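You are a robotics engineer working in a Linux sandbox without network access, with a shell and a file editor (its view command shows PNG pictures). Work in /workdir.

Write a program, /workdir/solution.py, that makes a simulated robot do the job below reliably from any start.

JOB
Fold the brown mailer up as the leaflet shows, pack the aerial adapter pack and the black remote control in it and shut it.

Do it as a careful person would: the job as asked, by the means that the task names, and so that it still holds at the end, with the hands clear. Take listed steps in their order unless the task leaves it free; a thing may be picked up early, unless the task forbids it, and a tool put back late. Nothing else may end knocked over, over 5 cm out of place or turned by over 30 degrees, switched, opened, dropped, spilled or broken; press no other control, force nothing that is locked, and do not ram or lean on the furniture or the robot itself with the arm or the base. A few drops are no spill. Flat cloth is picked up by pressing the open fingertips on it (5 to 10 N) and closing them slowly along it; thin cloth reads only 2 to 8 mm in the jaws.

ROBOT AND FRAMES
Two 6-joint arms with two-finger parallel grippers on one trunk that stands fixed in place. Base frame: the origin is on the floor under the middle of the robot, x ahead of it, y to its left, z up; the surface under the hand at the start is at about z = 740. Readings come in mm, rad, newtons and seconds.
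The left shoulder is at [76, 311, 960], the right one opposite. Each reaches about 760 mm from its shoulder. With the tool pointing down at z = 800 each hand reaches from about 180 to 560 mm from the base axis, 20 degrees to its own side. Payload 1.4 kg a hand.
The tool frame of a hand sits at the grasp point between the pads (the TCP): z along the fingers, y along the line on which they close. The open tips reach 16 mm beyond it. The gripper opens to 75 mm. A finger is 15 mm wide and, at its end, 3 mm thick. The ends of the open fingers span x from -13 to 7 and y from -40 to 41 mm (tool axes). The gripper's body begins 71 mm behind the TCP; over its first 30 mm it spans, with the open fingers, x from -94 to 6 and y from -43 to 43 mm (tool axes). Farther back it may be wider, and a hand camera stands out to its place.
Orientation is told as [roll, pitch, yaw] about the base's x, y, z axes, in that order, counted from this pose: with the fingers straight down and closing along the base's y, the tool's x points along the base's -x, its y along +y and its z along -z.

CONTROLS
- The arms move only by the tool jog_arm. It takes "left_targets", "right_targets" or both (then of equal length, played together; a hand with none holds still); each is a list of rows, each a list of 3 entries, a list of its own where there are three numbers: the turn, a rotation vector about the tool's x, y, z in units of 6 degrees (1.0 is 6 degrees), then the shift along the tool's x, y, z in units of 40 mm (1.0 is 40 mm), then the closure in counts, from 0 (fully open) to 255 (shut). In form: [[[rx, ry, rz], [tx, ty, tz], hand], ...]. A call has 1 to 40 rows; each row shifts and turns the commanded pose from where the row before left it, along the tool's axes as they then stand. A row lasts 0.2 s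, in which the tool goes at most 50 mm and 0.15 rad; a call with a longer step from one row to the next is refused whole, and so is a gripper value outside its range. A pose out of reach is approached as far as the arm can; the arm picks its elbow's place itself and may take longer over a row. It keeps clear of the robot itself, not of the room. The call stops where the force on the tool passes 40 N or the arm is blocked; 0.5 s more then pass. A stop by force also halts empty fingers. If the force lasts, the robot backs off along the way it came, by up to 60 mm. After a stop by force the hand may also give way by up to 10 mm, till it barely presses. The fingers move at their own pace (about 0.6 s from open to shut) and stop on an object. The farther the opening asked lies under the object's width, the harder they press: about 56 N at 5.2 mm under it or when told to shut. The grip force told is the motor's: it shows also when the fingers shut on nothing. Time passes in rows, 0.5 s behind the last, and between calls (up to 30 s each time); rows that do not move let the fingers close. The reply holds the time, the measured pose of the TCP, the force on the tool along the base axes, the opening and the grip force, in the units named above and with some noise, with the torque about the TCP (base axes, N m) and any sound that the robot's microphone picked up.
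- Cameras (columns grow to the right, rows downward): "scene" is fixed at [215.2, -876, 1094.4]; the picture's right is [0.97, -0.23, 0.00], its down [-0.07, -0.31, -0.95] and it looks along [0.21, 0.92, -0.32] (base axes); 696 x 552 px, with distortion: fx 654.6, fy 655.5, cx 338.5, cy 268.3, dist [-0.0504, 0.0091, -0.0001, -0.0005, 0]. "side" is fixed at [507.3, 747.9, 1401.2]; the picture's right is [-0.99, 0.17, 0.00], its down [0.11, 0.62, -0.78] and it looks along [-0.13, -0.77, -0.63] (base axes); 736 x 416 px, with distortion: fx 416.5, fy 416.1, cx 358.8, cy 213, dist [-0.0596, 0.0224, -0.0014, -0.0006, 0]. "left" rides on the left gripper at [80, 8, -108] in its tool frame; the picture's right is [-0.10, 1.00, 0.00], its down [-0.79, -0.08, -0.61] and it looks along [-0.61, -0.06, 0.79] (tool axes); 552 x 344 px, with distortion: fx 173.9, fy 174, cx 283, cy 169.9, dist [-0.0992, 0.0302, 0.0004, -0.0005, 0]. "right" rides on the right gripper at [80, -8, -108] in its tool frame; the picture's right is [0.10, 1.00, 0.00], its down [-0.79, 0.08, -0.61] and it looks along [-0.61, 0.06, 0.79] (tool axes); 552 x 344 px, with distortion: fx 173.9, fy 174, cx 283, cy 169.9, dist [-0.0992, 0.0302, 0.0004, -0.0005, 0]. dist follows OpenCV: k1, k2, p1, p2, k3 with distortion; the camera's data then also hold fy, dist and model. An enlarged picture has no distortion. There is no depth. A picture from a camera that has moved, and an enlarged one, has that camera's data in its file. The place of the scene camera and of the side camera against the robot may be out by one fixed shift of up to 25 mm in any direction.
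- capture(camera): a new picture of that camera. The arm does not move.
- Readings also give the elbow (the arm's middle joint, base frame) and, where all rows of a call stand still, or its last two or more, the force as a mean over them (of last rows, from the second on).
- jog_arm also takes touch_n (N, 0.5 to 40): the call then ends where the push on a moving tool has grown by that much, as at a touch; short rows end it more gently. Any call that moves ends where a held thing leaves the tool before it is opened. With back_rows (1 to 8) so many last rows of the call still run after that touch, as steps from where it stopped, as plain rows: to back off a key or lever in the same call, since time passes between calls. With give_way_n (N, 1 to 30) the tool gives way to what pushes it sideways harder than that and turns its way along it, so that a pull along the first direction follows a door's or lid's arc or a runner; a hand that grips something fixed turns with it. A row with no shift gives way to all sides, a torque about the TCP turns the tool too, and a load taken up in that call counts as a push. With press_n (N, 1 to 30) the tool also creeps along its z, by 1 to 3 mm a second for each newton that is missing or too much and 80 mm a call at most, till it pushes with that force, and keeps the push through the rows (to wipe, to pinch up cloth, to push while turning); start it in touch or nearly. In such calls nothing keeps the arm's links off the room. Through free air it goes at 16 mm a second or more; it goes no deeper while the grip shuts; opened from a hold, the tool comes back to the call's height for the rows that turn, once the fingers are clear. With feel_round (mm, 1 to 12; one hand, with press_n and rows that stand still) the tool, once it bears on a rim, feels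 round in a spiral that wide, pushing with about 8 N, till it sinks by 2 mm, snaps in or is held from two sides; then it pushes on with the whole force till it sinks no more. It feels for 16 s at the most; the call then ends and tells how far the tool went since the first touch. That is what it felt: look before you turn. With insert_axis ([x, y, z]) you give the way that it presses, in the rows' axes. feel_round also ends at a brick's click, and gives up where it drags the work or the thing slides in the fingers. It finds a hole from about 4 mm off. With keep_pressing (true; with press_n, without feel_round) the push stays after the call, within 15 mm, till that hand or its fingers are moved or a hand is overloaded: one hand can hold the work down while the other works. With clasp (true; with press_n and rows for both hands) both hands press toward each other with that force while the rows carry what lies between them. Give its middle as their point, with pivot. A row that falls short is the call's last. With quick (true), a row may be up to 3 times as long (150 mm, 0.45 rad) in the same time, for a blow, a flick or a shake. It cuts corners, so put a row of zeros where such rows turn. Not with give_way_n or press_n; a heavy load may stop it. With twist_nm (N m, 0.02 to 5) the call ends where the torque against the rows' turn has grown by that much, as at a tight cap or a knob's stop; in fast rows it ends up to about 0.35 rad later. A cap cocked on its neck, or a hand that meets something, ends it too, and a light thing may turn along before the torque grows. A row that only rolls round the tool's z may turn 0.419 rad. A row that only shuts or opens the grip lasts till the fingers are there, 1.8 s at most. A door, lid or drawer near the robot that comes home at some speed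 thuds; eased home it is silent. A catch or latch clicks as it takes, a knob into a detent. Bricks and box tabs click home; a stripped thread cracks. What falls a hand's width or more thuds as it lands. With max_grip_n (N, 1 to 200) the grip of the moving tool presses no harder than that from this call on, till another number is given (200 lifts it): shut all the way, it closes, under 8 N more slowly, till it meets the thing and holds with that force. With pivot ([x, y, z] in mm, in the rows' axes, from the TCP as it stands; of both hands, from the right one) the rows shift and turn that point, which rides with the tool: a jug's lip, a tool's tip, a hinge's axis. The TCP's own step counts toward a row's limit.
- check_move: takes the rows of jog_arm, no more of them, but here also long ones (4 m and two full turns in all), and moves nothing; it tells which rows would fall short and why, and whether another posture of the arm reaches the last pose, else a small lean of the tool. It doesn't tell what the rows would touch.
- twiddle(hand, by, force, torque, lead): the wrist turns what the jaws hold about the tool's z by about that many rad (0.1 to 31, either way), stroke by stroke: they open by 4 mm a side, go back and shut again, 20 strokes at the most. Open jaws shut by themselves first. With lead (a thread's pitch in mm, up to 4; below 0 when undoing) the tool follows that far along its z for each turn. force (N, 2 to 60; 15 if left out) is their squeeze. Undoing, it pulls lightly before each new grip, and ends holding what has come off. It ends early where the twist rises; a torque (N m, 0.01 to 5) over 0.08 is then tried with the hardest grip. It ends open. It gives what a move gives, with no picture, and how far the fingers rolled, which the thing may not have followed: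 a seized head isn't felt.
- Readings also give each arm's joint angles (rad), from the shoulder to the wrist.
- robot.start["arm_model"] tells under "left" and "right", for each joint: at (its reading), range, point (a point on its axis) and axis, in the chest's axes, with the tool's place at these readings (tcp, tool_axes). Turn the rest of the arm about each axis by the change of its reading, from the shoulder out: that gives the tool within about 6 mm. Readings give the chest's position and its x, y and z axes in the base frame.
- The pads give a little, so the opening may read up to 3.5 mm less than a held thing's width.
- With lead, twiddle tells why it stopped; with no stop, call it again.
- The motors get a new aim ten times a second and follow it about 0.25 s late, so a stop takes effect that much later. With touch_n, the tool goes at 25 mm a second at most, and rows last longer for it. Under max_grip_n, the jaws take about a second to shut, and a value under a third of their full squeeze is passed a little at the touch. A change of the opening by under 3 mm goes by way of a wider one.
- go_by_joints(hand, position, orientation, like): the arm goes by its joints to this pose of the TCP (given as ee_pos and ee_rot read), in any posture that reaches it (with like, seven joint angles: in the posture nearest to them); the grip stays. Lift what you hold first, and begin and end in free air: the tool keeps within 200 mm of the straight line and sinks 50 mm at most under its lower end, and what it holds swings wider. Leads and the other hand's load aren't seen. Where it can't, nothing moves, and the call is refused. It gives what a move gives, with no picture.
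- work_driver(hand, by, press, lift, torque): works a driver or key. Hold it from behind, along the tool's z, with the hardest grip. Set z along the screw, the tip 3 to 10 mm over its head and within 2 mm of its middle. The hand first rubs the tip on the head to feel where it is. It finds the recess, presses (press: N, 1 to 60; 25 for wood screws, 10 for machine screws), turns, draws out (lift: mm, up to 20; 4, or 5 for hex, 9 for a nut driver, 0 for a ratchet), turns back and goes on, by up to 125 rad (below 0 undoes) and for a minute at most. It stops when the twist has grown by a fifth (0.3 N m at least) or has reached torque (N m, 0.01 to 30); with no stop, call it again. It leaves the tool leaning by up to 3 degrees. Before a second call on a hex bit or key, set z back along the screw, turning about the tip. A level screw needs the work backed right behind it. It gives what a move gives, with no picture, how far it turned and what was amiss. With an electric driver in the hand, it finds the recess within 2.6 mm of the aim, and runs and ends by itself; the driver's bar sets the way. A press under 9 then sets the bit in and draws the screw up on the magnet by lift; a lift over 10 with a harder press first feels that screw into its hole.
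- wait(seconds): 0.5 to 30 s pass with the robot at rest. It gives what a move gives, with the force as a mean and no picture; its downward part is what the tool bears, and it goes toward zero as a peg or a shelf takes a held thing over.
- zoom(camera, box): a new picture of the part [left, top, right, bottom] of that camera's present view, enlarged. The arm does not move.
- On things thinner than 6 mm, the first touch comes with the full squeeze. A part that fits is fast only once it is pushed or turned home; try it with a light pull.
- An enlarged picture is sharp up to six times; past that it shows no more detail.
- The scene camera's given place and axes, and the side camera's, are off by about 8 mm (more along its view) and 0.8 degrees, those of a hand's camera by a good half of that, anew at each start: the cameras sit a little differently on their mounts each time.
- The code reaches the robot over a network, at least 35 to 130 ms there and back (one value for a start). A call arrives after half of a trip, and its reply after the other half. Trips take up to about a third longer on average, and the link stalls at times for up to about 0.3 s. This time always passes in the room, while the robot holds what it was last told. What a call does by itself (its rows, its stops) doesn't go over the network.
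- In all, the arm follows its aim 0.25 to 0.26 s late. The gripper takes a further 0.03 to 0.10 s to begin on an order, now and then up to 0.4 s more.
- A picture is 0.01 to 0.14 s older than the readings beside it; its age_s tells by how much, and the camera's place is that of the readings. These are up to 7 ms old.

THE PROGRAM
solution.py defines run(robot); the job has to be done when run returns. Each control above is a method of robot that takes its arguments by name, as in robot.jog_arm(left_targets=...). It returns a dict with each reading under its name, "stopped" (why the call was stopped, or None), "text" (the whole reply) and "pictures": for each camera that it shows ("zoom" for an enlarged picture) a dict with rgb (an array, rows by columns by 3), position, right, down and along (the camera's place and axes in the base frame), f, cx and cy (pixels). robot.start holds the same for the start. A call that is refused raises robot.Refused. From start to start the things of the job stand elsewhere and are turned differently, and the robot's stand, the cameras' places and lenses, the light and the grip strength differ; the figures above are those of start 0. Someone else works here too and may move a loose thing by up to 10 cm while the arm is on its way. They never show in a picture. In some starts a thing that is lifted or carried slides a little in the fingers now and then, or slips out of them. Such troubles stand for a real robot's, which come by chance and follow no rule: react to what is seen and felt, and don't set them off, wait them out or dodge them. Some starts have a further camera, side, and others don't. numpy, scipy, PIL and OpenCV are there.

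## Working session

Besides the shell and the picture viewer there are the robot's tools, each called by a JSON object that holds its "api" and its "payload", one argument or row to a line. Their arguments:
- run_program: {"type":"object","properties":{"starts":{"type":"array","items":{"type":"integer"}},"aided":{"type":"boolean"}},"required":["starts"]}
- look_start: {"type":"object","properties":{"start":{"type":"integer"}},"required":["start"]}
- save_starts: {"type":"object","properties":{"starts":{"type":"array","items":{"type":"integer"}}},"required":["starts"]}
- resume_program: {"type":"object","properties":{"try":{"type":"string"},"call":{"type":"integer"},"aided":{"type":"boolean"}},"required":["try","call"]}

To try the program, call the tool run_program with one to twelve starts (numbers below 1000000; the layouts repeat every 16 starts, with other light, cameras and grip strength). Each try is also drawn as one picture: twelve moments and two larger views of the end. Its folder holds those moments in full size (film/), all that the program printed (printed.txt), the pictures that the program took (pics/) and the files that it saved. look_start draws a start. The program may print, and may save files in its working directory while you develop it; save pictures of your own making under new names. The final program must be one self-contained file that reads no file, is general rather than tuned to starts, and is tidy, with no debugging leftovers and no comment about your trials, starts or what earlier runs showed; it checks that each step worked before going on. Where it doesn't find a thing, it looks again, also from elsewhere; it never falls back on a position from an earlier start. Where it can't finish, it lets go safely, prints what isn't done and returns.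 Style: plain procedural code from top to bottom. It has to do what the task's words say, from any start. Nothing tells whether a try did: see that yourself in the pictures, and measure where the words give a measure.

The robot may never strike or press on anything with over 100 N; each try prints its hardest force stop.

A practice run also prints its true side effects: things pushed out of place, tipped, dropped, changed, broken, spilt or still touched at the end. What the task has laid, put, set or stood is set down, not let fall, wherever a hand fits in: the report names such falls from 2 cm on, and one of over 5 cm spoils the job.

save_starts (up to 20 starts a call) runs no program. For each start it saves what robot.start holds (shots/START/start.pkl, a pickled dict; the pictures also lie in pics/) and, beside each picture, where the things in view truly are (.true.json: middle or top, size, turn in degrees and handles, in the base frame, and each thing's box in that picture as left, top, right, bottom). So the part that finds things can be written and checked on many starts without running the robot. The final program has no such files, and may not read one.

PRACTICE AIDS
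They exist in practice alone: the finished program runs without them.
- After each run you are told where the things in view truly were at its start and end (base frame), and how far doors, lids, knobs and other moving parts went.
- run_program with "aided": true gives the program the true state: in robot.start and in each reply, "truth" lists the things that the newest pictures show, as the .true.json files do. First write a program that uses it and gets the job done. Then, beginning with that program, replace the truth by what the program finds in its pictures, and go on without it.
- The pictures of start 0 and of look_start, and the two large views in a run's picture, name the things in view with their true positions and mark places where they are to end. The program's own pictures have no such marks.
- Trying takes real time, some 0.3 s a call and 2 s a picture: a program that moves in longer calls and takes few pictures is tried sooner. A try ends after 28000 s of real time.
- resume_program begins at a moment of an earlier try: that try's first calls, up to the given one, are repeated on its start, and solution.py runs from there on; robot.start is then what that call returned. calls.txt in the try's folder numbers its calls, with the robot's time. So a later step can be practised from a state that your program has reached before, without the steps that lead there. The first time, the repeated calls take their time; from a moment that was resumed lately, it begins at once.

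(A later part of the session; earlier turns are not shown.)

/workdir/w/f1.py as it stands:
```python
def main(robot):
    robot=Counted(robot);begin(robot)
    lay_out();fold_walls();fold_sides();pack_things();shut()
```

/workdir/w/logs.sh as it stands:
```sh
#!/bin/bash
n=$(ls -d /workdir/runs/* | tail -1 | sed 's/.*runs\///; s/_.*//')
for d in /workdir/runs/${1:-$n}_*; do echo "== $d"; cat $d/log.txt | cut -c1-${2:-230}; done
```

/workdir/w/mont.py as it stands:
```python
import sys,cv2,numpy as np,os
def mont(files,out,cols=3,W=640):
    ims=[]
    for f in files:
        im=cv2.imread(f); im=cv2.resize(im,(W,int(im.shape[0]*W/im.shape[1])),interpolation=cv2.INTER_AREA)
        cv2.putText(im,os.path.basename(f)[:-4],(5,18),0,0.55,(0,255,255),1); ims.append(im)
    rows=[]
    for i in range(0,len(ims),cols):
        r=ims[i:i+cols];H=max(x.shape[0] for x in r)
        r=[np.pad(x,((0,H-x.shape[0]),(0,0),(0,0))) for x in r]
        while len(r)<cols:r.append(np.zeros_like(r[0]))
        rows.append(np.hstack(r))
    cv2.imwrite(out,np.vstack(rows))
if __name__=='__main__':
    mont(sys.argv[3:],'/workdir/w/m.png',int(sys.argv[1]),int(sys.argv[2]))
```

```bash
cd /workdir; wc -l src/*.py w/dev.py w/f1.py; cat w/l.sh; for s in 17 18 19 21 24; do echo == $s; tail -n 14 runs/078_start$s/log.txt | cut -c1-220; done
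```

```text
  185 src/a_geom.py
  187 src/b_motion.py
  432 src/c_vision.py
  118 src/d_steps.py
  205 src/e_fold.py
  112 src/f_pack.py
  113 src/g_shut.py
   61 src/h_job.py
  125 w/dev.py
    3 w/f1.py
 1541 total
#!/bin/bash
# newest run's log (from line $1), montage of the last $2 zooms
cd /workdir; date +%T; w/logs.sh | tail -n +${1:-1} | cut -c1-260 | sed 's/backE/bE/g; s/frontE/fE/g; s/outer/o/g; s/inner/i/g; s/\[ */[/g; s/  */ /g'; d=$(ls -d runs/* | tail -1); tail -1 $d/calls.txt; cd $d
[ -n "$2" ] && python3 /workdir/w/mont.py ${3:-2} ${4:-600} $(ls pics/*zoom.png | tail -$2)
== 17
under t=126 L[2 105 72]F[-1 5 4]w0g43 off0,0,0,z0,t0 back=25 lid=72 wing-=1
at 62 t=128 L[2 79 59]F[1 3 0]w0g43 off0,0,0,z0,t0 lid=115
at 90 t=129 L[0 54 59]F[0 2 1]w0g43 off0,0,0,z0,t0 back=23 lid=131
at 120 t=131 L[0 26 56]F[2 0 4]w0g43 off0,0,0,z0,t0 back=30 lid=136 wing+=-2 wing-=-2
over t=140 L[0 -6 30]F[0 0 4]w0g43 off-1,3,-3,z0,t0 back=58 lid=139 tuck=-46 wing+=-12 wing-=-11
back t=146 L[-12 145 47]F[1 -1 -1]w0g43 R[-2 -98 71]F[-2 1 1]w0g44 off-1,3,-3,z0,t0 back=27 lid=86 tuck=-39 wing+=-6 wing-=-4
SEEN back drift-1,3,-3 at 408,-79,0 err0.5,0.3,0.6 sh0.42 back=27(+36) lid=86(-76) backE-=0(-12)
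MARK back call 68
over t=155 L[-6 15 178]F[1 -2 0]w0g43 R[48 -170  57]F[0 0 0]w0g44 off-0,-0,-1,z0,t0 
tilt t=158 L[-6 149 172]F[1 -1 1]w0g43 off-0,2,-1,z14,t14 lid=76
held t=169 L[-63 35 -3]F[1 -4 32]w0g43 R[49 -111  2]F[2 -1 -1]w0g45 off-0,-9,-1,z4,t4 front=8
EXC Trouble('a move was cut short: stopped in row 1 (left hand): the arm was blocked (hand on something outside); the commanded pose is now the measured one') ['fold_front_wall:bend_wall(folder, -1, 46, 25)', 'bend_wall:
fail t=171 off-0,-9,0,z4,t4 
MARK end call 76
== 18
over t=132 L[-6 19 7]F[1 4 29]w0g40 off0,0,0,z0,t0 back=161 backE+=-77 backE-=-77 lid=-22
back t=138 L[-1 134 59]F[0 0 0]w0g41 R[-2 -99 79]F[-3 1 0]w0g40 off0,0,0,z0,t0 back=92 backE+=-41 backE-=-41 lid=-1
SEEN back drift0,0,0 at 394,-86,-1 err-1.1,-0.0,-0.1 sh0.93 back=92(+1) backE+=0(-41)
MARK back call 67
over t=148 L[1 20 204]F[1 -2 2]w0g41 R[46 -171  61]F[-1 -1 0]w0g41 off1,0,0,z0,t0 
tilt t=151 L[1 150 181]F[0 -2 0]w0g41 off-0,8,0,z19,t10 back=74 backE+=-37 backE-=-36 lid=-3
held t=161 L[-53 19  2]F[0 0 29]w0g41 R[46 -109  6]F[1 -1 -3]w0g41 off-3,4,-1,z0,t0 back=85 backE-=-33 front=11
at 62 t=163 R[46 -85 44]F[-2 -2 -1]w0g40 off-2,5,-1,z0,t0 front=52
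at 90 t=164 R[47 -59 54]F[1 -5 1]w0g40 off-2,5,-1,z0,t0 front=83
at 120 t=166 R[48 -35 48]F[2 -3 2]w0g41 off-2,5,-1,z0,t0 backE+=-34 front=111
over t=172 R[42 -18  8]F[1 -3 28]w0g41 off-3,5,-1,z0,t0 front=160 frontE+=-68 frontE-=-74
EXC Trouble('a move was cut short: row 5 (row 5: the arm would meet the other arm; short by 15.0 mm and 0.052 rad)') ['fold_front_wall:bend_wall(folder, -1, 46, 25)', 'bend_wall:must(move({hand: [push(a, 0) for a in rang
fail t=173 [right hand out of reach, : row 5 (row 5: the arm would meet the other arm; short by 15.0 mm and 0.052 rad)] R[45 -18 15]F[2 0 11]w0g41 off-3,5,-1,z0,t0 front=158 frontE-=-70
MARK end call 78
== 19
over t=111 R[4 17 11]F[1 7 28]w0g36 off0,0,-0,z0,t0 back=161 backE+=-77 backE-=-77 lid=-23
back t=118 L[3 -98 79]F[-2 -1 -1]w0g41 R[2 134 58]F[-1 -1 0]w0g36 off0,0,-0,z0,t0 back=91 backE+=-41 backE-=-41 lid=-4
SEEN back drift0,0,-0 at 370,75,180 err0.3,-0.3,0.4 sh0.94 back=91(-0) backE+=0(-41)
MARK back call 58
over t=127 L[-45 -171  60]F[0 0 -1]w0g41 R[0 20 206]F[-1 -2 1]w0g37 off-0,0,-0,z0,t0 
tilt t=130 R[0 151 181]F[-2 -3 1]w0g37 off5,11,2,z13,t8 back=74 backE+=-34 backE-=-35
held t=140 L[-45 -111  7]F[1 0 -2]w0g40 R[55 19 8]F[2 3 31]w0g36 off7,3,2,z0,t0 back=82 backE+=-32 front=11
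at 62 t=142 L[-46 -84 45]F[0 -2 -2]w0g41 off7,4,2,z0,t0 front=55
at 90 t=143 L[-47 -59 53]F[-1 -3 0]w0g41 off7,4,2,z0,t0 front=85
at 120 t=145 L[-48 -33 47]F[1 -2 4]w0g41 off7,4,2,z0,t0 backE-=-33 front=115
over t=146 [left hand out of reach, a: row 4 (row 4: the arm would meet the other arm; short by 12.0 mm and 0.052 rad)] L[-46 -25 31]F[-1 -2 5]w0g40 off7,4,2,z0,t0 front=135
EXC Trouble('a move was cut short: row 4 (row 4: the arm would meet the other arm; short by 12.0 mm and 0.052 rad)') ['fold_front_wall:bend_wall(folder, -1, 46, 25)', 'bend_wall:must(why)']
fail t=146 [left hand out of reach, a: row 4 (row 4: the arm would meet the other arm; short by 12.0 mm and 0.052 rad)] off7,4,2,z0,t0 
MARK end call 68
== 21
back t=111 L[2 -98 72]F[-1 0 -2]w0g43 R[7 141 52]F[0 -1 0]w0g46 off2,-9,-1,z0,t0 back=90 backE+=-41 backE-=-41 lid=-1
SEEN back drift2,-9,-1 at 390,91,-179 err1.0,-0.5,-0.0 sh0.90 back=90(+1) backE-=0(-41)
MARK back call 55
over t=120 L[-45 -171  61]F[1 0 0]w0g42 R[7 16 184]F[-1 0 0]w0g45 off-1,0,0,z0,t0 
tilt t=123 R[8 147 176]F[-2 -3 0]w0g46 off0,10,1,z15,t7 back=72 backE+=-34 backE-=-36 lid=-3
held t=133 L[-47 -111  2]F[-2 -1 -1]w0g44 R[59 35 -1]F[-1 -2 34]w0g46 off4,9,3,z0,t0 back=82 backE+=-32 front=5
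at 62 t=135 L[-51 -87 41]F[-4 -7 -2]w0g43 off3,11,2,z0,t0 front=45
at 90 t=136 L[-49 -59 50]F[-1 -3 0]w0g43 off3,11,2,z0,t0 front=77
at 120 t=138 L[-49 -35 40]F[-2 -3 2]w0g43 off3,11,2,z0,t0 front=108
over t=144 L[-43 -18  5]F[-1 -5 30]w0g43 off3,11,2,z0,t0 front=159 frontE+=-72 frontE-=-66
front t=148 L[-45 -134  54]F[-2 -1 -1]w0g43 off3,11,2,z0,t0 front=90 frontE+=-38 frontE-=-35
EXC Trouble('a move was cut short: row 15 (row 15: joint 4 at its end (1 is at the shoulder); short by 7.0 mm and 0.0 rad)') ['fold_walls:fold_front_wall(second, first)', 'fold_front_wall:must(move({holder: hold[1::-1] +
fail t=152 [right hand out of reach, : row 15 (row 15: joint 4 at its end (1 is at the shoulder); short by 7.0 mm and 0.0 rad)] L[-46 -169  66]F[1 0 -1]w0g43 R[8 -4 232]F[-1 0 0]w0g46 off3,11,2,z0,t0 
MARK end call 67
== 24
held t=102 L[1 307 11]F[0 0 1]w0g41 R[-19 -29 -2]F[1 0 24]w0g41 off0,0,0,z0,t0 lid=9
under t=108 L[4 109 67]F[0 3 1]w0g42 off0,-1,-1,z0,t0 back=44 lid=25 wing-=1
at 62 t=110 L[3 81 63]F[1 5 1]w0g42 off0,-1,-1,z0,t0 back=65 lid=15
at 90 t=111 L[3 54 66]F[3 3 1]w0g42 off0,-1,-1,z0,t0 back=90
at 120 t=112 L[1 31 49]F[-2 2 3]w0g42 off0,-1,-1,z0,t0 back=117
over t=119 L[-3 12 28]F[0 1 5]w0g42 R[-19 -32 -3]F[-1 -2 28]w0g41 off-2,-10,0,z0,t0 back=144 backE+=-26 backE-=-26 lid=-1
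back t=124 L[-8 141 50]F[0 0 0]w0g42 R[-3 -100  70]F[0 0 0]w0g42 off-2,-10,0,z0,t0 back=78
SEEN back drift-2,-10,0 at 402,-97,-2 err-1.6,-0.2,0.4 sh0.73 back=78(-0) backE+=0(-24)
MARK back call 62
over t=134 L[-7 15 180]F[1 -3 1]w0g42 R[46 -172  59]F[-1 1 0]w0g42 off2,0,-0,z0,t0 
tilt t=137 L[-6 148 171]F[0 0 0]w0g41 off0,6,-0,z8,t4 back=65 backE+=-20 backE-=-19
EXC Trouble('a move was cut short: stopped in row 22 (left hand): the arm was blocked (hand on something outside); the commanded pose is now the measured one') ['fold_walls:fold_front_wall(second, first)', 'fold_front_wa
fail t=148 STOP stopped in row 22 (left hand): the arm was blocked (hand on something outside); the comman L[-58 36  9]F[0 0 2]w0g41 R[47 -115  1]F[0 -1 0]w0g42 off1,-1,-0,z3,t2 back=73 backE-=-16
MARK end call 68
```

```bash
cd /workdir; cat src/b_motion.py src/e_fold.py
```

```text
# ---------------------------------------------------------------- moving
# Poses are true ones unless they are called aims: an aim is what the arm has to be told, and would read.


class Trouble(Exception):
    """A step did not work and the job cannot go on."""


S = {}


def begin(robot):
    S.clear()
    S.update(robot=robot, last=robot.start, aim={}, grip={}, chain={}, error={}, usual={}, q={},
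             loaded=False, clicks=0, angles={}, sightings=[], places=[], things={})
    for hand in HANDS:
        S["chain"][hand] = arm_chain(robot.start, hand)
        S["aim"][hand] = read_pose(robot.start, hand)
        S["q"][hand] = read_joints(robot.start, hand)
        S["grip"][hand] = 0
        S["error"][hand] = np.zeros(15)
        S["usual"][hand] = inverse(S["chain"][hand], own_side(hand, 350, 150, 800), S["q"][hand])[0]


def true_pose(hand, q, e):
    """The tool's pose at the joint readings q. The errors e: joints, camera mount, the arm's stand."""
    return frame(p=e[12:15]) @ forward(S["chain"][hand], q + e[:6])[0]


def where(hand):
    q = read_joints(S["last"], hand)
    return true_pose(hand, q, S["error"][hand]) @ inv(forward(S["chain"][hand], q)[0]) @ read_pose(S["last"], hand)


def fingertip(hand):
    return apply(where(hand), (0, 0, 16))


def aimed(hand):
    q = inverse(S["chain"][hand], S["aim"][hand], S["q"][hand], limited=False)[0]
    return true_pose(hand, q, S["error"][hand])


def joints_for(hand, T, q):
    """The joint readings near q at which the tool stands at T, and by how much (mm) they miss it."""
    e = S["error"][hand]
    q, miss = inverse(S["chain"][hand], frame(p=-e[12:15]) @ T, q + e[:6], limited=False)
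    return q - e[:6], miss


def within_range(hand, q):
    low, high = S["chain"][hand]["range"].T
    return np.clip(q, low + 0.02, high - 0.02)


def room_from_body(T):
    """How much nearer to the robot the tool could be before its camera or its palm met the base."""
    camera, palm = apply(T, (88, 0, -120)), apply(T, [(x, y, -80) for x in (-94, 6) for y in (-43, 43)])
    return min(camera[0] - 183 + 2 * max(0, camera[2] - 875), (palm[:, 0] - 165 + 2 * np.maximum(0, palm[:, 2] - 900)).min())


def aims_for(hand, poses):
    q, out = S["q"][hand], []
    for T in poses:
        q, miss = joints_for(hand, T, q)
        if miss + 40 * np.abs(q - within_range(hand, q)).max() > 3:
            raise Trouble(f"the {hand} hand does not reach {np.round(T[:3, 3])}")
        aim = forward(S["chain"][hand], within_range(hand, q))[0]
        out.append(frame(p=(max(0, -room_from_body(aim)), 0, 0)) @ aim)
    return out


STIFFNESS = vec(70, 70, 56, 9.2, 9.5, 9.2) * 1000


def pressing(hand, T, force, point=(0, 0, 16)):
    """The pose to ask of the soft arm so that it stands at T and exerts this force (N) with a point of the tool."""
    q = joints_for(hand, T, S["q"][hand])[0]
    P, points, axes = forward(S["chain"][hand], q)
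    torque = np.cross(axes, apply(P, point) - points) @ np.asarray(force, float)
    return true_pose(hand, q + torque / STIFFNESS, S["error"][hand])


def counts(opening):
    return int(np.clip(round(255 * (1 - opening / 75.0)), 0, 255))


def row_between(A, B, grip):
    D = inv(A) @ B
    return [(rotvec(D[:3, :3]) / np.radians(6)).tolist(), (D[:3, 3] / 40).tolist(), int(grip)]


def pieces(A, B, mm, rad):
    d, a = gap(A, B)
    return max(1, int(np.ceil(max(d / mm, a / rad))))


def send(aims, grips=None, **options):
    """Plays equally long lists of aims (one a row) on one hand or both. Returns why it ended early, or None.
    A stop slackens both arms, so a hand that only holds takes up its aim again. Card that gives way between the
    jaws stops a call too: then both hands go on."""
    n, done, grips = len(next(iter(aims.values()))), 0, grips or {}
    while done < n:
        before, rows = dict(S["aim"]), {hand + "_targets": [] for hand in aims}
        for i in range(done, min(n, done + 40)):
            for hand, poses in aims.items():
                S["grip"][hand] = grips[hand][min(i, len(grips[hand]) - 1)] if hand in grips else S["grip"][hand]
                rows[hand + "_targets"].append(row_between(S["aim"][hand], poses[i], S["grip"][hand]))
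                S["aim"][hand] = poses[i]
        reply = S["last"] = S["robot"].jog_arm(**rows, **options)
        S["clicks"] += str(reply.get("heard")).count("click")
        why = reply["stopped"]
        for hand in HANDS:
            S["q"][hand] = read_joints(reply, hand)
            short = [v for k, v in reply.items() if k.startswith(hand + " hand out of reach")]
            if reply["stopped"] or short:
                S["aim"][hand] = read_pose(reply, hand)
                why = why or short[0]
        if not why:
            done += 40
            continue
        slack = not S["loaded"] and re.search(r"row (\d+).*held thing left", why)
        wanted = {hand: before[hand] for hand in HANDS if hand not in aims}
        if slack:
            done += int(slack[1])
            wanted.update({hand: aims[hand][min(done, n) - 1] for hand in aims})
            S["grip"].update({hand: grips[hand][min(done, len(grips[hand])) - 1] for hand in grips})
        m = max([pieces(S["aim"][hand], T, 15, 0.1) for hand, T in wanted.items()], default=0)
        again = m > (not slack) and send({hand: [blend(S["aim"][hand], T, (j + 1) / m) for j in range(m)] for hand, T in wanted.items()})
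        if again or not slack:
            return again or why
    return None


def move(paths, mm=40.0, rad=0.13, opening=None, rest=0, **options):
    """Takes hands through lists of poses on straight lines, at `mm` a row, in step with each other.
    An opening is one number, or one for each pose."""
    at = {hand: aimed(hand) for hand in paths}
    poses, grips = {hand: [] for hand in paths}, {hand: [] for hand in opening or {}}
    for i in range(max(len(p) for p in paths.values())):
        to = {hand: p[min(i, len(p) - 1)] for hand, p in paths.items()}
        n = max(pieces(at[hand], to[hand], mm, rad) for hand in paths)
        for hand in paths:
            poses[hand] += [blend(at[hand], to[hand], (j + 1) / n) for j in range(n)]
        for hand in grips:
            span = [opening[hand]] * 2 if np.isscalar(opening[hand]) else (opening[hand][max(i - 1, 0)], opening[hand][i])
            grips[hand] += [counts(x) for x in np.linspace(*span, n + 1)[:-1]]
        at = to
    return send({hand: aims_for(hand, poses[hand] + rest * poses[hand][-1:]) for hand in paths}, grips, **options)


def jaws(hand, opening, rows=2, **options):
    """Opens or shuts a hand that stands still. Returns the opening that it reads then."""
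    send({hand: rows * [S["aim"][hand]]}, {hand: [counts(opening)]}, **options)
    return S["last"][hand + "_width"]


def tool(p, yaw=0.0, lean=0.0, toward=0.0):
    """A tool pose: fin toward `yaw`, the fingers leaning by `lean` so that they point toward `toward`."""
    t = np.radians(toward)
    return frame(rot(np.radians(lean) * vec(np.sin(t), -np.cos(t), 0)) @ rot_z(yaw) @ DOWN, p)


def own_side(hand, x, out, z, yaw=0.0, lean=0.0, toward=90.0):
    """A pose on the hand's own side; its angles count from straight ahead toward the other hand."""
    s = SIDE[hand]
    return tool((x, s * out, z), -s * yaw, lean, -s * toward)


def raised(T, mm):
    return frame(p=(0, 0, mm)) @ T


def must(why):
    if why:
        raise Trouble(f"a move was cut short: {why}")


def reaches(hand, T):
    """Whether the hand gets to T with room to spare, in its joints and from the robot's body."""
    chain, q = S["chain"][hand], S["usual"][hand]
    usual = forward(chain, q)[0]
    for t in (0.3, 0.6, 1.0):
        q, miss = joints_for(hand, blend(usual, T, t), q)
    room = np.abs(q - chain["range"].mean(1)) < np.ptp(chain["range"], axis=1) / 2 - 0.15
    return miss < 1 and room.all() and room_from_body(T) > 10 and forward(chain, q)[1][4, 0] > 195

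# ---------------------------------------------------------------- folding
# Places and directions are in the mailer's frame here, mirrored in u while S["flip"] is -1.


def tip(p, yaw, lean, toward, opening=0, pitch=0):
    """The tool's pose with its fingertips at p; with an opening, the one that lies away from `toward`.
    A pitch turns it about the line of the jaws, so that the fin rises."""
    if S["flip"] < 0:
        p, yaw, toward = (-p[0], p[1], p[2]), 180 - yaw, 180 - toward
    R = tool((0, 0, 0), yaw, lean, toward)[:3, :3] @ rot((0, -np.radians(pitch), 0))
    return S["box"] @ frame(R, p - R @ vec(0, -np.sign(R[:, 1] @ rot_z(toward)[:, 0]) * opening / 2, 16))


def pushing(hand, T, force):
    return pressing(hand, T, S["box"][:3, :3] @ (vec(S["flip"], 1, 1) * force))


def pinned(hand, u, v, yaw, lean, toward, force=(0, 0, -9)):
    """The poses by which a shut hand comes down on the card and holds it."""
    T = tip((u, v, CARD + 2), yaw, lean, toward)
    return [frame(p=(0, 0, 25)) @ T, T, pushing(hand, T, force)]


def on_flap(hinge, out, r, angle, off=0.0):
    """The point r from a crease, `off` behind the flap that lay toward `out` and is turned up by `angle`."""
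    a, d = np.radians(angle), rot_z(out)[:, 0]
    return vec(*hinge, CARD / 2) + d * (r * np.cos(a) + off * np.sin(a)) + vec(0, 0, r * np.sin(a) - off * np.cos(a))


def edge_lift(hand, panel, spot, out, yaw, angle, push, bend, follow=1.0, pitch=0):
    """The poses by which a finger's pad takes a flat panel up by its edge, which faces `out` at `spot`, and those
    by which it lets go. It pushes against the edge with `push` N; `bend` N across the panel make its crease give."""
    n = rot_z(out)[:, 0]

    def turned(a):
        return turn_about(vec(*PANELS[panel][1], CARD / 2), vec(*PANELS[panel][2], 0), np.radians(a))

    def at(a, off, up=0.0):
        return tip(apply(turned(a), vec(*spot, CARD / 2 + up) + off * n), yaw, 5 - a * follow, out + 180, 62, pitch)

    def bearing(a, inward, up):
        return pushing(hand, at(a, -1), turned(a)[:3, :3] @ (vec(0, 0, up) - inward * n))
    path = [at(0, 14, 18), at(0, 12, -8), at(0, -10, -8), bearing(0, push / 2, -6), bearing(0, push, -6)]
    path += [bearing(angle * t, push, min(bend + 2, 20 * t)) for t in (0.03, 0.08, 0.15, 0.25, 0.4, 0.6, 0.8, 1.0)]
    return path, [at(angle - 3, 8), at(angle - 8, 25)]


def bend_wall(hand, s, u, first):
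    """Pushes the back wall (s = 1) or the front wall (s = -1) over so far that it springs back to upright."""
    def push(a, newtons):
        r, lean = np.interp(a, (90, 130), (50, 51)), np.interp(a, (20, 60, 90, 135, 175), (62, 72, 68, 50, 36))
        along = on_flap((0, 0), 90 * s, 0, np.interp(a, (20, 100, 130, 155), (20, 100, 150, 176)), -newtons) - (0, 0, CARD / 2)
        return pushing(hand, tip(on_flap((u, 56.5 * s), 90 * s, r, a, 4), 0, lean, -90 * s), along)
    for a0, a1 in ((first, 62), (75, 90), (105, 120)):
        must(move({hand: [push(a, 4.5) for a in np.linspace(a0, a1, 3)]}, mm=12)); note(f"at {a1}")
    why = move({hand: [push(a, np.interp(a, (128, 146, 168), (4.5, 14, 26))) for a in range(128, 169, 8)]}, mm=12, rest=12); note("over")
    if "blocked" not in (why or ""):
        must(why)
    must(move({hand: [push(a, 0) for a in range(150, 69, -16)] + [tip((u, 135 * s, 60), 0, 60, -90 * s)]}, mm=18))


def fold_back_wall(folder, holder):
    S["flip"] = SIDE[folder]
    lift, leave = edge_lift(folder, "lid", (-98, 216.3), 110, 20, 29, 11, 2)
    hold = pinned(holder, -52, 95, 0, 48, 90, (-1, 3, -24))
    must(move({holder: [frame(p=(0, 0, 30)) @ hold[0]], folder: [frame(p=(0, 0, 30)) @ lift[0]]}, opening={holder: 0, folder: 62}))
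    must(move({holder: hold}, mm=20))
    must(move({folder: lift[:5]}, mm=10)); note("push")
    must(move({folder: lift[5:]}, mm=8)); note("up")
    must(move({folder: leave + [tip((-60, 310, 90), 0, 10, -90)]}, mm=25))
    away, hold = hold[1::-1], pinned(holder, -15, -26, 0, 58, 90, (0, 1, -22))
    must(move({holder: away + hold, folder: [tip((0, 320, 70), 0, 30, -90), tip((0, 320, 40), 0, 55, -90), tip((0, 305, 10), 0, 55, -90)]},
              mm=20, opening={folder: 0}))
    note("held")
    under = [(272, 10, 55), (252, 36, 72), (212, 74, 82), (172, 60, 82), (152, 48, 82), (140, 68, 80), (120, 88, 80), (100, 60, 78)]
    must(move({folder: [tip((0, v, w), 0, lean, -90) for v, w, lean in under]}, mm=15)); note("under")
    bend_wall(folder, 1, 0, 60)
    must(move({holder: hold[1::-1] + [tip((0, -100, 80), 0, 50, 90)]}, mm=25))
    note("back")
    S["angles"].update({"back": 84, "lid": 8, "back ear+": -35, "back ear-": -35})


def fold_front_wall(folder, holder):
    def tilting(a, v=70):
        return tip(apply(turn_about(vec(0, 56.5, 0), vec(-1, 0, 0), np.radians(a)), (0, v, 205)), 0, 35, 0)
    over = [tip((0, 200, 150), 0, 30, -90)] + [tip((0, v, w), 0, 35, 0) for v, w in ((160, 250), (20, 250), (20, 205))]
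    must(move({holder: over, folder: [tip((46, -170, 60), 0, 55, 90)]}, opening={holder: 0, folder: 0})); note("over")
    must(move({holder: [tilting(a) for a in (0, 12, 24)]}, mm=12)); note("tilt")
    must(move({folder: [tip((46, -150, 14), 0, 60, 90), tip((46, -97, 12), 0, 60, 90)]}, mm=15))
    must(move({holder: [tilting(12), tilting(0), tilting(0, 10)]}, mm=15))
    S["box"] = S["box"] @ frame(p=(0, 10, 0))
    hold = pinned(holder, -50, 22, -10, 16, 30, (0, -1, -25))
    must(move({holder: [frame(p=(0, 0, 60)) @ hold[0]] + hold}, mm=15)); note("held")
    bend_wall(folder, -1, 46, 25)
    note("front")
    S["angles"].update({"front": 85, "front ear+": -25, "front ear-": -25})
    over = [tip((-40, 5, 90), 0, 15, 0)] + [tip((0, v, w), 0, 35, 0) for v, w in ((-5, 190), (0, 260), (180, 260))]
    must(move({holder: hold[1::-1] + over + [own_side(holder, 330, 300, 960)], folder: [tip((46, -170, 70), 0, 55, 90)]}, mm=30))
    note("away")


def carry(hand, goal, fin):
    """Slides the mailer to `goal` by its front wall."""
    grip = tip((0, -56.5, 33), fin, 0, 0)
    must(move({hand: [tip((0, -110, 110), fin, 0, 0), tip((0, -56.5, 85), fin, 0, 0)]}, opening={hand: 55})); note("above")
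    must(move({hand: [grip]}, mm=20))
    must(move({hand: [grip]}, opening={hand: 0})); note("pinch")
    held = inv(S["box"]) @ where(hand)
    path = [frame(p=(0, 0, 2)) @ blend(S["box"], goal, t) @ inv(S["box"]) @ grip for t in np.linspace(0, 1, 6)]
    must(move({hand: path}, mm=20, rad=0.07))
    B = where(hand) @ inv(held)
    S["box"] = flat_at(*B[:2, 3], yaw_of(B)); note("carried")
    must(move({hand: [path[-1]]}, opening={hand: 45}))
    must(move({hand: [tip((0, -56.5, 85), fin, 0, 0)]}, mm=25)); note("up")


def turn_lid_away(hand, x):
    s = S["flip"]
    must(move({OTHER[hand]: [own_side(OTHER[hand], 330, 300, 960)]}))
    carry(hand, flat_at(x, -50 * s, -90 + 35 * s), 0)
    must(move({hand: [own_side(hand, 300, 210, 860, yaw) for yaw in (-40, 40, 120)]})); note("rolled")
    carry(hand, flat_at(x, 0, -90), 180)
    must(move({hand: [own_side(hand, 310, 150, 860, 90), own_side(hand, 340, 220, 880)]}))
    note("turned")


def wall_grip(tilt=0, shift=(0, 0, 0)):
    """The holder's pose on the front wall, with the folder's side of the mailer tilted up."""
    return tip(apply(turn_about(vec(-93, 0, 0), vec(0, -1, 0), np.radians(tilt)), vec(-54, -56.5, 41) + shift), 0, 38 + tilt, 0)


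def hold_front(holder, folder):
    """The holder pinches the front wall and presses the mailer down by it."""
    S["flip"] = SIDE[holder]
    path = [wall_grip(0, (-70, -35, 95)), wall_grip(0, (-12, -20, 55)), wall_grip(0, (-3, -20, 10)), wall_grip()]
    must(move({holder: path[:2], folder: [tip((210, 0, 120), 60, 40, 180)]}, opening={holder: 55, folder: 0}))
    must(move({holder: path[2:]}, mm=18))
    jaws(holder, 0)
    must(move({holder: [pushing(holder, wall_grip(), (0, 0, -16))]}, mm=15)); note("held")


def let_go(holder):
    must(move({holder: [wall_grip()]}, mm=15))
    jaws(holder, 40)
    must(move({holder: [wall_grip(0, (-12, 0, 55)), wall_grip(0, (-140, 0, 95))]}, mm=25)); note("let go")


def fold_ears(folder):
    """Folds both ears on the folder's side in, nearly flat against their walls. The back ear is pushed low down
    at first: a higher push would turn its wall instead."""
    def back(e, r=38, off=7):
        u, v = rot_z(-e)[:2, :2] @ (r, off)
        w, yaw, lean, toward = (np.interp(e, (40, 100, 165), x) for x in ((11, 24, 28), (88, 40, 20), (58, 46, 46), (180, 158, 132)))
        return tip((90 + u, 56.5 + v, w), yaw, lean, toward)

    def front(e, r=38, off=7):
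        u, v = rot_z(-e)[:2, :2] @ (r, off)
        return tip((90 + u, -56.5 - v, 28), 20, 45, np.interp(e, (0, 90, 165), (170, 183, 202)))
    up = frame(p=(0, 0, 25))
    for at in (back, front):
        must(move({folder: [up @ at(-10, 95, 20), up @ at(-40, 60, 20), at(-40, 50, 18)]}, mm=30))
        must(move({folder: [at(e) for e in range(-40, 211, 25)]}, mm=14, rest=4)); note("flat")
        must(move({folder: [at(e) for e in (170, 140, 110)] + [at(100, 40, 25), up @ at(100, 50, 70)]}, mm=18)); note("ear")
        S["angles"][at.__name__ + " ear" + "+-"[S["flip"] < 0]] = 90
    must(move({folder: [tip((200, -20, 110), 60, 40, 180)]}, mm=25))


def roll_side(folder, holder):
    """Stands a side wall up and rolls its inner half over the ears till its tabs sit in the floor's slots."""
    def at(u, w, lean, opening=0, v=-30, pitch=10):
        return tip((u, v, w), 90, lean, 180, opening, pitch)
    behind = [tip(p, 90, 67, 180) for p in ((190, 50, 50), (160, 92, 32), (76, 92, 32), (76, 64, 35), (76, 82, 35), (165, 82, 35))]
    must(move({folder: behind[:3]}, mm=30))
    must(move({folder: [behind[3], pushing(folder, behind[3], (0, -3, 0))]}, mm=12, rest=2)); note("upright")
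    must(move({folder: behind[4:] + [at(255, 50, 55, v=0), at(255, 25, 55)]}, mm=30))
    must(move({holder: [wall_grip(), wall_grip(9, (0, 0, 4))]}, mm=15, rad=0.05)); note("tilted")
    must(move({folder: [at(250, 10, 58), at(185, 10, 58)]}, mm=20)); note("under")
    must(move({holder: [wall_grip(), pushing(holder, wall_grip(), (0, 0, -16))]}, mm=15, rad=0.05)); note("down")
    arc = [at(93.3 + 78 * np.cos(a), 1.5 + 78 * np.sin(a), 60, 0, 35 * a - 37, 19 * a + 6) for a in np.radians(np.arange(12, 93, 10))]
    must(move({folder: arc}, mm=12)); note("stands")
    must(move({folder: [at(130, 22, 60, 75, 20, 38)]}, mm=12, opening={folder: 75}))
    roll = ((94, 24, 60, 75), (94, 22, 45, 70), (94, 21, 32, 58), (94, 20, 18, 44), (94, 20, 6, 32), (93, 22, 0, 22), (93, 22, 0, 22))
    path = [pushing(folder, at(*r, 22, 42), (0, 0, -f)) for r, f in zip(roll, (0, 2, 4, 4, 4, 2, 0))]
    must(move({folder: path}, mm=12, rad=0.09, opening={folder: [r[3] for r in roll]})); note("rolled")
    must(move({holder: [wall_grip()]}, mm=15))
    S["clicks"] = 0
    palm = at(90, 12, 0, 0, 25, 47)
    for _ in range(3):
        for _ in range(3):
            width = jaws(folder, 5, 1)
            if width < 10.5:
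                break
        note("squeezed")
        jaws(folder, 14, 1)
        jaws(folder, width + 0.5, 3); note("gripped")
        must(move({folder: [pressing(folder, palm, (0, 0, -f), (6, 0, -71)) for f in (0, 10, 20, 28)]}, mm=6, rest=4)); note("palm")
        must(move({folder: [palm]}, mm=15))
        if S["clicks"] >= 2:
            break
        jaws(folder, 22, 1)
        must(move({folder: [path[-1]]}, mm=12))
    jaws(folder, 30, 1)
    must(move({folder: [at(90, 90, 0, 0, 15, 40), at(200, 120, 25)]}, mm=25)); note("seated")
    S["angles"].update({n + "+-"[S["flip"] < 0]: 90 for n in ("outer", "top", "inner")})
```

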